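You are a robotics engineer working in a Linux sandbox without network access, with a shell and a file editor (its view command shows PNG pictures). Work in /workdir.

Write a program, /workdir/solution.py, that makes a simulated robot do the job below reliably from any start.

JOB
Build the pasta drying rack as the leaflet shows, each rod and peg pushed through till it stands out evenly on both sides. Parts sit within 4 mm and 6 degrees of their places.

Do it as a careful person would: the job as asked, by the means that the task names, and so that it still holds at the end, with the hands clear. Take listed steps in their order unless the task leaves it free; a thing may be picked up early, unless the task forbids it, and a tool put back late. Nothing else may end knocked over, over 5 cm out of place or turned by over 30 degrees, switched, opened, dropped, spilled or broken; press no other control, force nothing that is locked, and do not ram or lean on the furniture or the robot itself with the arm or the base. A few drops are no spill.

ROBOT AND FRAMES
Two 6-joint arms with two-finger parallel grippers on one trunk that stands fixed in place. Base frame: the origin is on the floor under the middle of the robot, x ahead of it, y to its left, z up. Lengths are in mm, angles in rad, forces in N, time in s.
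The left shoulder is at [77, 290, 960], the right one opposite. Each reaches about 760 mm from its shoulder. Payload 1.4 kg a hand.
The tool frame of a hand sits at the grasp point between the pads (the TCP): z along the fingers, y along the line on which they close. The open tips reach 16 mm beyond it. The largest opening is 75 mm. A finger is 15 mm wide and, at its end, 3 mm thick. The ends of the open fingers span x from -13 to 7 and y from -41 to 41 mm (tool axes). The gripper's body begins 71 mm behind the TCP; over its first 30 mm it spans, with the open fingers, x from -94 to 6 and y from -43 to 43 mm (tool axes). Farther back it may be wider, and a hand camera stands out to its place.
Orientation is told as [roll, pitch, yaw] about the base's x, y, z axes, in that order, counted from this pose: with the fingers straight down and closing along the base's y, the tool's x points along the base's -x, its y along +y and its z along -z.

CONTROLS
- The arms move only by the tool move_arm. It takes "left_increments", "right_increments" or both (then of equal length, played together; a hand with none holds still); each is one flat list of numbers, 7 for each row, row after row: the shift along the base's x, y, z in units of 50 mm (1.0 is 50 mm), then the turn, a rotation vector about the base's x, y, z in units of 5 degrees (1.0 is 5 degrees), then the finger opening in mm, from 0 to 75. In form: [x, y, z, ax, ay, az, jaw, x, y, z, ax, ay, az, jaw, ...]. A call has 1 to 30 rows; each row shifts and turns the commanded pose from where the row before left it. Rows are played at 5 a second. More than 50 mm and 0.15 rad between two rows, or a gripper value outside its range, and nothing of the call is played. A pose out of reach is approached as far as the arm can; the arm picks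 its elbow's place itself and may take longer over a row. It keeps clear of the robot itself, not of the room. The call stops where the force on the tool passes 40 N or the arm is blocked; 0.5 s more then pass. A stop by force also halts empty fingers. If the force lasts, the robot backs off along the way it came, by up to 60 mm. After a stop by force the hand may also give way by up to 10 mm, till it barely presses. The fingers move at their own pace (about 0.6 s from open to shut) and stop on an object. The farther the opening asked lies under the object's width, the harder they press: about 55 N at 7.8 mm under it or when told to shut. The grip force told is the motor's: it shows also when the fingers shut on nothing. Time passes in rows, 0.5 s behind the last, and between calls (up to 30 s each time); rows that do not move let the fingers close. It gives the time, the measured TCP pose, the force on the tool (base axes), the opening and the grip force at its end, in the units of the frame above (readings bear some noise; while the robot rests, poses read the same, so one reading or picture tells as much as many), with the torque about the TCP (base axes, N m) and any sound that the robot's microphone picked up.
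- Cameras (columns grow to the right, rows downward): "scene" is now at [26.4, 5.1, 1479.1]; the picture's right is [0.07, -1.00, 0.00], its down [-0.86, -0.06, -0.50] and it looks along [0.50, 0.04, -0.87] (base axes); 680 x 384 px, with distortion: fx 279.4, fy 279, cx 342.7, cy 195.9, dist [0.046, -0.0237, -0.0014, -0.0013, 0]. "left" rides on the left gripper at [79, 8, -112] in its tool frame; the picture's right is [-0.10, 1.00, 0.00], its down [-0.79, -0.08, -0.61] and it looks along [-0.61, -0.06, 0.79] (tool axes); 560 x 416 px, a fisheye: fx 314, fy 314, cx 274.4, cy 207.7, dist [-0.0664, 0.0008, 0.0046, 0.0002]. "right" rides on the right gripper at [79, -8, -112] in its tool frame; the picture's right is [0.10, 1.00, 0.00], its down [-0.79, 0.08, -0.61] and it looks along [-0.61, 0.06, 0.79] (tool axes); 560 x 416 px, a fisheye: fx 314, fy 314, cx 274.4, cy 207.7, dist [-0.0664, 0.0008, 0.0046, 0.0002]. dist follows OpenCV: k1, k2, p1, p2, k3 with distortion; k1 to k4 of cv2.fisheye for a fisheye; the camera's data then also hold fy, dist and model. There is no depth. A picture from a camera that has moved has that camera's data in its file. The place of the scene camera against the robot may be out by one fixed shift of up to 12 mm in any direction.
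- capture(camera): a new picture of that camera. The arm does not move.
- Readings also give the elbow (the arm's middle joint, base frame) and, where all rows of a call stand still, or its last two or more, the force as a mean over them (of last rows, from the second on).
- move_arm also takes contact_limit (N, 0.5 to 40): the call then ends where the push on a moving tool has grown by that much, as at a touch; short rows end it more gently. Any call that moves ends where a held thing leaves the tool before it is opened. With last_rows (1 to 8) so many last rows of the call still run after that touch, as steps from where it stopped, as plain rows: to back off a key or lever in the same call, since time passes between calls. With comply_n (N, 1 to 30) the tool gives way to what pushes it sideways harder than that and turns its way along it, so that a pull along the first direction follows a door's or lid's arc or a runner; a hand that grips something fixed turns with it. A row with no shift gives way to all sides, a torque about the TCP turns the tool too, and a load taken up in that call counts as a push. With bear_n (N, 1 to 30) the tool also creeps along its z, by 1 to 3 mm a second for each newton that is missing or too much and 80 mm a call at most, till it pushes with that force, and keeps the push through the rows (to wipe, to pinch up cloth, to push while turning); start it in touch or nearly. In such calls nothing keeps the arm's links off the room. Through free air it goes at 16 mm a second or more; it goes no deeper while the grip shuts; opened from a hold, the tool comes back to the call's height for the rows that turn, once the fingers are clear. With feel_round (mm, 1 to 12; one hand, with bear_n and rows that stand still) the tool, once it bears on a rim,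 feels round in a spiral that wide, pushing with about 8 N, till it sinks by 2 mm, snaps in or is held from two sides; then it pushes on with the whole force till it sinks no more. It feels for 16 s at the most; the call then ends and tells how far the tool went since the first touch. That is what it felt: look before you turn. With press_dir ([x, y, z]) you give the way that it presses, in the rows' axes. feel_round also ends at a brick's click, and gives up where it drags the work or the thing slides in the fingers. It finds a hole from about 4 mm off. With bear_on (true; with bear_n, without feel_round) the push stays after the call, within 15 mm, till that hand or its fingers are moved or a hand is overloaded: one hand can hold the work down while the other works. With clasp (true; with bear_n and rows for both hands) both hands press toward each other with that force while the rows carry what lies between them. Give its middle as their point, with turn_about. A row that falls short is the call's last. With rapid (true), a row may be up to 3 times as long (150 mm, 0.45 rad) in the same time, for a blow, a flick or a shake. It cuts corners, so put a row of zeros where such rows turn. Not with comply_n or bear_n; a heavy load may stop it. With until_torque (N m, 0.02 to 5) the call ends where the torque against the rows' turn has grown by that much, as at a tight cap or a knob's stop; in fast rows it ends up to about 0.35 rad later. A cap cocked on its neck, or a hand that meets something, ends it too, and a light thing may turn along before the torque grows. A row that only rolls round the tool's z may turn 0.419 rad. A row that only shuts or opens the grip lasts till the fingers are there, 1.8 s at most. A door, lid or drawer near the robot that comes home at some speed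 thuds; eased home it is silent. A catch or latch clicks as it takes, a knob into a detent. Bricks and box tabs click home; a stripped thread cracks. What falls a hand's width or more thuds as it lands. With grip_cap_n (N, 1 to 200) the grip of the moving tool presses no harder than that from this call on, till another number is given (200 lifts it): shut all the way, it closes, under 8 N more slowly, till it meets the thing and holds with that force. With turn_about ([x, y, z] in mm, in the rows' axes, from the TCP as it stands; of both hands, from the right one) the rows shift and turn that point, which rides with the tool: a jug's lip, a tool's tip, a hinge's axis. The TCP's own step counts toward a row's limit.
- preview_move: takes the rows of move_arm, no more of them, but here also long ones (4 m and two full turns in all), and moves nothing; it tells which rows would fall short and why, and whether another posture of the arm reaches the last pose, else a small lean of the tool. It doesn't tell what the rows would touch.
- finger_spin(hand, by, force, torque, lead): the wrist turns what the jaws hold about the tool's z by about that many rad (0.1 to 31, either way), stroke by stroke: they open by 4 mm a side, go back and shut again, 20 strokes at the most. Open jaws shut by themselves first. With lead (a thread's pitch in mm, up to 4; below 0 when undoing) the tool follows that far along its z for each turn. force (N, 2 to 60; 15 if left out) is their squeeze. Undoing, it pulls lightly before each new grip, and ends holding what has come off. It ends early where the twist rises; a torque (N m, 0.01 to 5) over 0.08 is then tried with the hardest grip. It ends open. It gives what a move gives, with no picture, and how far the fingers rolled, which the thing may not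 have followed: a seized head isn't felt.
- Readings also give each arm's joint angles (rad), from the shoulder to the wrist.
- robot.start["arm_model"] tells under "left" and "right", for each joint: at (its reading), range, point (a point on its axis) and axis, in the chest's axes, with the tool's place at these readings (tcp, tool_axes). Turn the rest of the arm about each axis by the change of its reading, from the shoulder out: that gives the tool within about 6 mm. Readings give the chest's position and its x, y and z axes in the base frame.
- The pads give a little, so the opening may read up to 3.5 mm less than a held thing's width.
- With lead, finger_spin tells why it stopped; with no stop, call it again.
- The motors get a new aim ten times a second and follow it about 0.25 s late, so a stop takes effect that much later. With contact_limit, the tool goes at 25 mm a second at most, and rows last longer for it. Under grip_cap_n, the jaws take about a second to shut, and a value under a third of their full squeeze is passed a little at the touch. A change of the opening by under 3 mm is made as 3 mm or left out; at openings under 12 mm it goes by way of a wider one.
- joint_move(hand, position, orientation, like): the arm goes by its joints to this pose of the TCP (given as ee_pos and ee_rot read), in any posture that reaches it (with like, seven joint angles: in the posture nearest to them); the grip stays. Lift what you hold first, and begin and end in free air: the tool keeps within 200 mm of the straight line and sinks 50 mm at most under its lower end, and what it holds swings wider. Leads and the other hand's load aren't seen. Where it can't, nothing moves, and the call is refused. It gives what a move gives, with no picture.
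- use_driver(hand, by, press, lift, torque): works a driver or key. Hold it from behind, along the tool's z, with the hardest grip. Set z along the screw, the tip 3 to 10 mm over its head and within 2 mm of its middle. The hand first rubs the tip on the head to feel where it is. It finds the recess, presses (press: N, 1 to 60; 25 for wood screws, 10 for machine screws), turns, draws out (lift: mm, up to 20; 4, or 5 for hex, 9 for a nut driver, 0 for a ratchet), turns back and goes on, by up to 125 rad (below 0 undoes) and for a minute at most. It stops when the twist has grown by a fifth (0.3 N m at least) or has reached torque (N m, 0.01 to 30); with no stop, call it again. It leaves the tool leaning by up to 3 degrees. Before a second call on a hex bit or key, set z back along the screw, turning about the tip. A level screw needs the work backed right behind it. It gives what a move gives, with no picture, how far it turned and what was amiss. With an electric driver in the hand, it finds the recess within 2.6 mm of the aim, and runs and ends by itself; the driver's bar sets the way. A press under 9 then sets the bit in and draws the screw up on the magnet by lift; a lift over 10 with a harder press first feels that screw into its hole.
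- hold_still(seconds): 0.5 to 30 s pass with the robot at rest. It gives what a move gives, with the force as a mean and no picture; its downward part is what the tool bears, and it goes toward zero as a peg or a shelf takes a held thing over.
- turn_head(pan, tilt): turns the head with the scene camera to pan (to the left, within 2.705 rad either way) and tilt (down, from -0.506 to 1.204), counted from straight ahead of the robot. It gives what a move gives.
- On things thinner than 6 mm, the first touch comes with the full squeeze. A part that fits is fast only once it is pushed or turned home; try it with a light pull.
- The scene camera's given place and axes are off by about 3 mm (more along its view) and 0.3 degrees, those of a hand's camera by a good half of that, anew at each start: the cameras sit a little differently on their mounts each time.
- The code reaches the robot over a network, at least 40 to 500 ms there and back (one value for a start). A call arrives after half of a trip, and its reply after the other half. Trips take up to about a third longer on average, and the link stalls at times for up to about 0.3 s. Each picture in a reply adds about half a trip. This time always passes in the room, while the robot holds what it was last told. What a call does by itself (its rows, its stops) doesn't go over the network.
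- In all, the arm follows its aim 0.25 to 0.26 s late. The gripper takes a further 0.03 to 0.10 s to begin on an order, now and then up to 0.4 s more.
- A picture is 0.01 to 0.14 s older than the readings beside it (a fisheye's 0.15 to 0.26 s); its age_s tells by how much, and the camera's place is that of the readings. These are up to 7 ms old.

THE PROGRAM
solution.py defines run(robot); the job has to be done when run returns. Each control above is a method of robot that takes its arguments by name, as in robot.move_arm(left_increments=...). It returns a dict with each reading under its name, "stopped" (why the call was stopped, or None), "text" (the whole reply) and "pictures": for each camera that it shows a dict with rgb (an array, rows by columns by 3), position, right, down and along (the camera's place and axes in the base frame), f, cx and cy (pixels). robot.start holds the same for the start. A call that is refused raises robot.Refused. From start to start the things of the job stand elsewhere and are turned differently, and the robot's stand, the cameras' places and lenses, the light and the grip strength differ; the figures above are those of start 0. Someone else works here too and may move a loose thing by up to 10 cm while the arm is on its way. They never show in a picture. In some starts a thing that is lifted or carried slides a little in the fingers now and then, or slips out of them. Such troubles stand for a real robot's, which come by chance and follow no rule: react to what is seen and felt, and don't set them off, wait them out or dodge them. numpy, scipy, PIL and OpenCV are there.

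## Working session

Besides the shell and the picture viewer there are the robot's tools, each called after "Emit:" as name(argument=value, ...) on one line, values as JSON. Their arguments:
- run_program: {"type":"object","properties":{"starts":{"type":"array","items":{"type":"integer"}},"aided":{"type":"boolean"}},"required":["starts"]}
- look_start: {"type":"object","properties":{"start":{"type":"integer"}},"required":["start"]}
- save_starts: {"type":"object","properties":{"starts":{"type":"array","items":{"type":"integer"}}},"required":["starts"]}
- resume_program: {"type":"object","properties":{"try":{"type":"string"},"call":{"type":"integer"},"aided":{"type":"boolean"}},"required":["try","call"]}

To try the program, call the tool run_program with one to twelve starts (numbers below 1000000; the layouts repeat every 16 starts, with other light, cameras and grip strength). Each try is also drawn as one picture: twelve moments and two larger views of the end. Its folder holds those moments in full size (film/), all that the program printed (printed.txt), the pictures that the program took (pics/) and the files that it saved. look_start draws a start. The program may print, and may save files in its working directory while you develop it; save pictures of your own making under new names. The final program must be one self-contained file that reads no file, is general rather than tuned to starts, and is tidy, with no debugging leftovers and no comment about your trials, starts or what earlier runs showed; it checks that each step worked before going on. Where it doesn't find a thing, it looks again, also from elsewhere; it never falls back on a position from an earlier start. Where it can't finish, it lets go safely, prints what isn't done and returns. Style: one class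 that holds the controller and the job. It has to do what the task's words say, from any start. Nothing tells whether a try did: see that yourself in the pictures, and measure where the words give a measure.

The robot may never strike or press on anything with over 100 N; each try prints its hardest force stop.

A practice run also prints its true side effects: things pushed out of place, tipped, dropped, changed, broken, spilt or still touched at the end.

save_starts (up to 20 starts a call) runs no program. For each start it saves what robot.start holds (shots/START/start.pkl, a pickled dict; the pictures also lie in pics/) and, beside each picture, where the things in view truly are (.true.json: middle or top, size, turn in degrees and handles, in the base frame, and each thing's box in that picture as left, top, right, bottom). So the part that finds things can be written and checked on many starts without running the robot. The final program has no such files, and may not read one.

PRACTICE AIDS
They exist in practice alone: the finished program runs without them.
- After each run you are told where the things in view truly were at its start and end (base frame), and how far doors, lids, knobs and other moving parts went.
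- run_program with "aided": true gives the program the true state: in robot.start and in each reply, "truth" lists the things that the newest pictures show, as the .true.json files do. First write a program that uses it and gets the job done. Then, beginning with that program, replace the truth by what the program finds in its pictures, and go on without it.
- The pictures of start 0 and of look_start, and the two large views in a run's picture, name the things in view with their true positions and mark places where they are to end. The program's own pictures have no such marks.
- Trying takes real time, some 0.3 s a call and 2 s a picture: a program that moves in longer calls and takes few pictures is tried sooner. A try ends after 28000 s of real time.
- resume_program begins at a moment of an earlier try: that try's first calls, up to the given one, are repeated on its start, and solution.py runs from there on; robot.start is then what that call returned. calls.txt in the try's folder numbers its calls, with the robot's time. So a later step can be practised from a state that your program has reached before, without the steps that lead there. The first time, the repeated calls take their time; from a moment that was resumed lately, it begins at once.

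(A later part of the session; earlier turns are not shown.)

View /workdir/runs/066_start342/film.png

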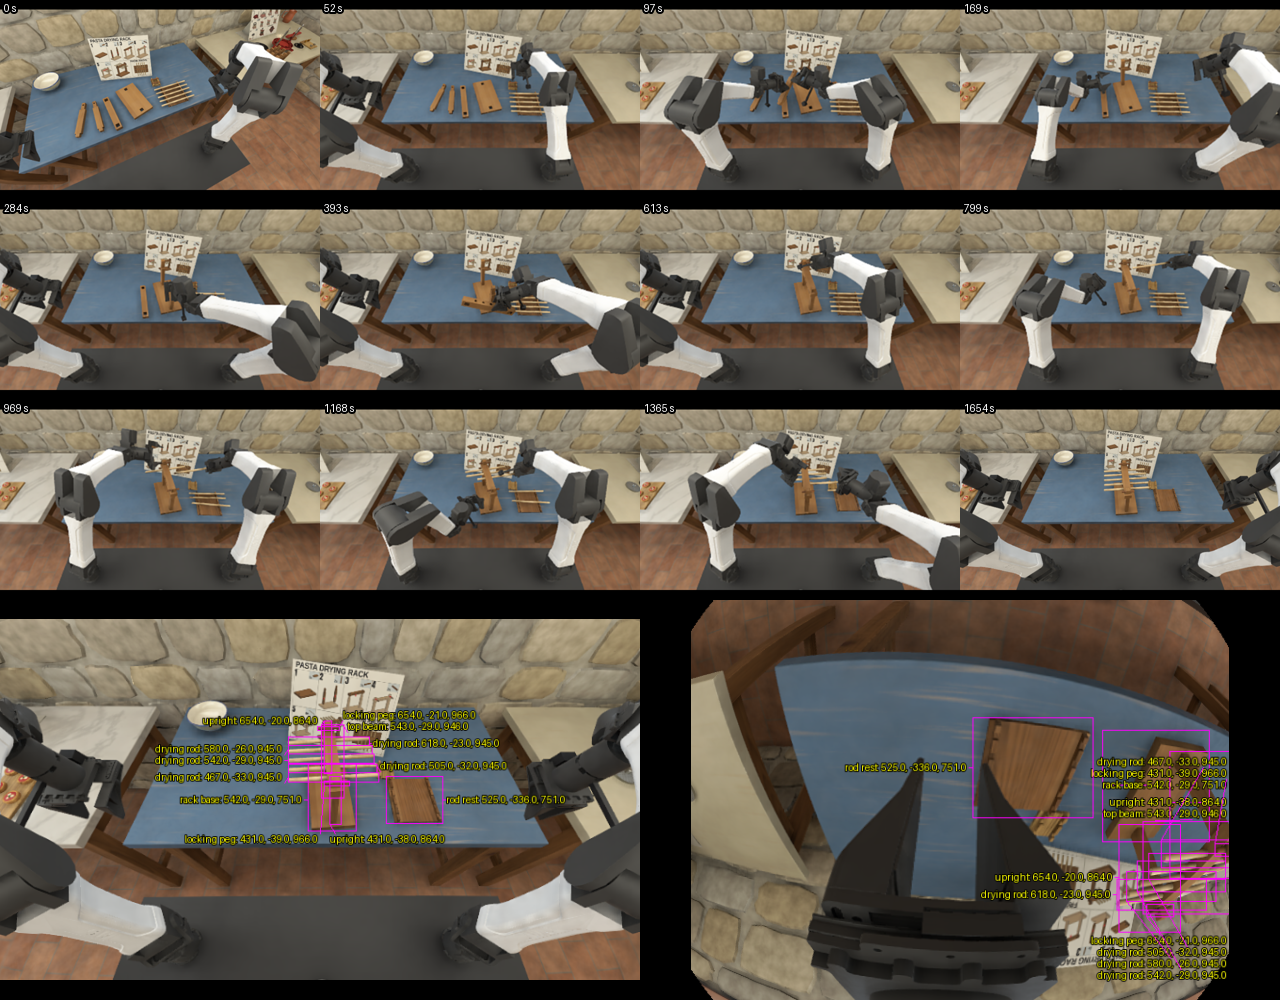

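View /workdir/runs/066_start337/film.png

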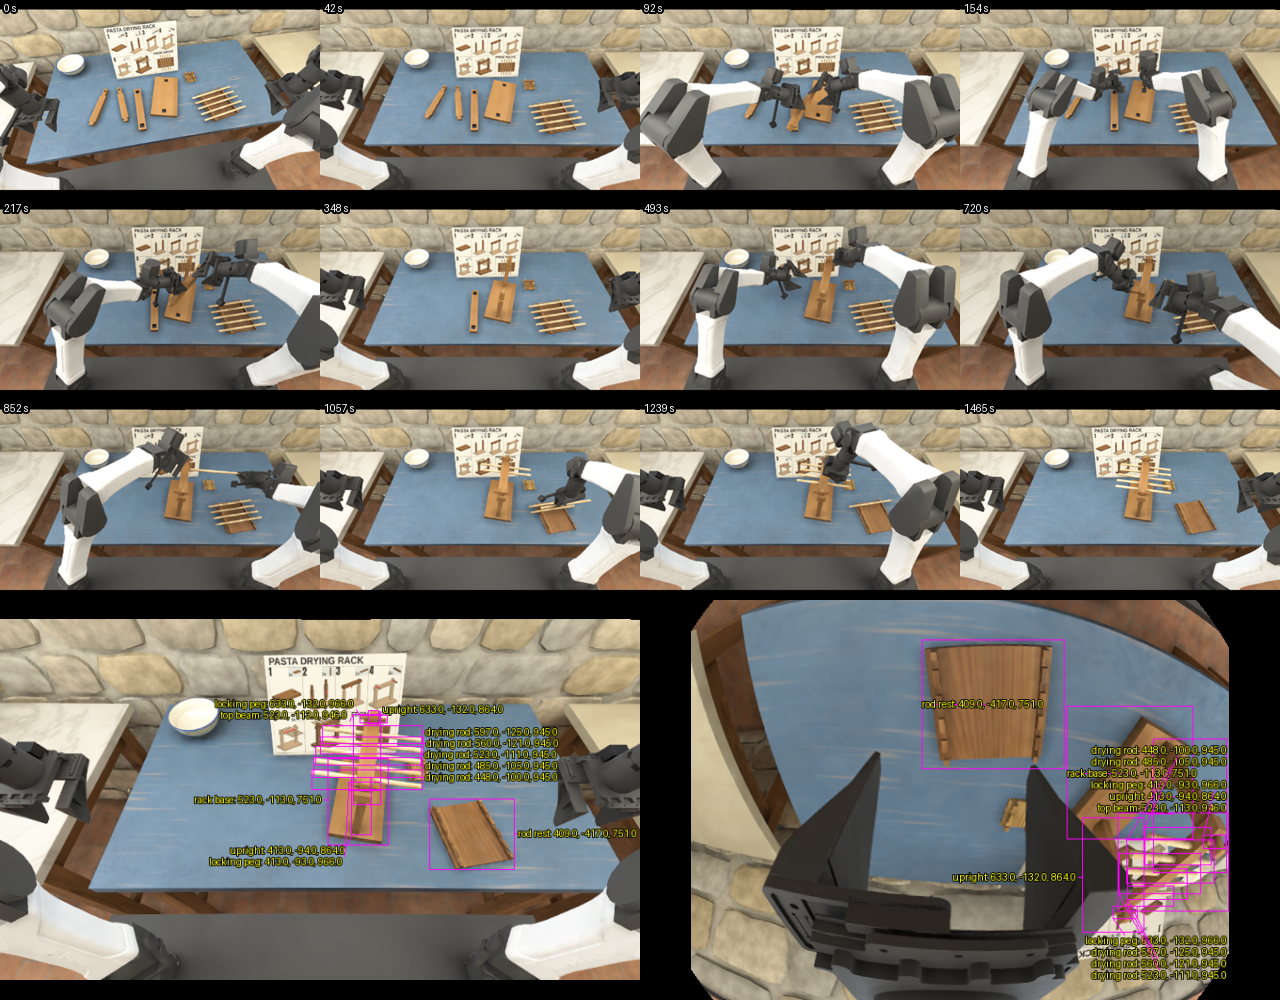

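```bash
cd /workdir/runs; for d in 066_start3*; do echo "== $d"; cmp $d/solution.py ../solution.py; cut -c1-200 $d/printed.txt | head -20; done
```

```text
== 066_start332
The rack is built.
== 066_start333
The rack is built.
== 066_start334
Trouble: the right arm was stopped on its way (stopped in row 5 (right hand): the held thing left the tool; the commanded pose is now the measured one).
Trouble: the rod 2 slipped out of the fingers.
The rack is built.
== 066_start335
Trouble: cannot see how far the peg 0 has gone in.
The rack is built.
== 066_start336
The rack is built.
== 066_start337
Trouble: the beam slipped out of the fingers.
Trouble: the rod 0 shoves the rack.
The rack is built.
== 066_start338
The rack is built.
== 066_start339
The rack is built.
== 066_start340
The rack is built.
== 066_start341
The rack is built.
== 066_start342
Trouble: the beam cannot be seen in the expected place.
Trouble: the rod 4 slipped out of the fingers.
Trouble: the rod 4 cannot be reached.
Trouble: the rod 2 shoves the rack.
The rack is built.
== 066_start343
The rack is built.
```

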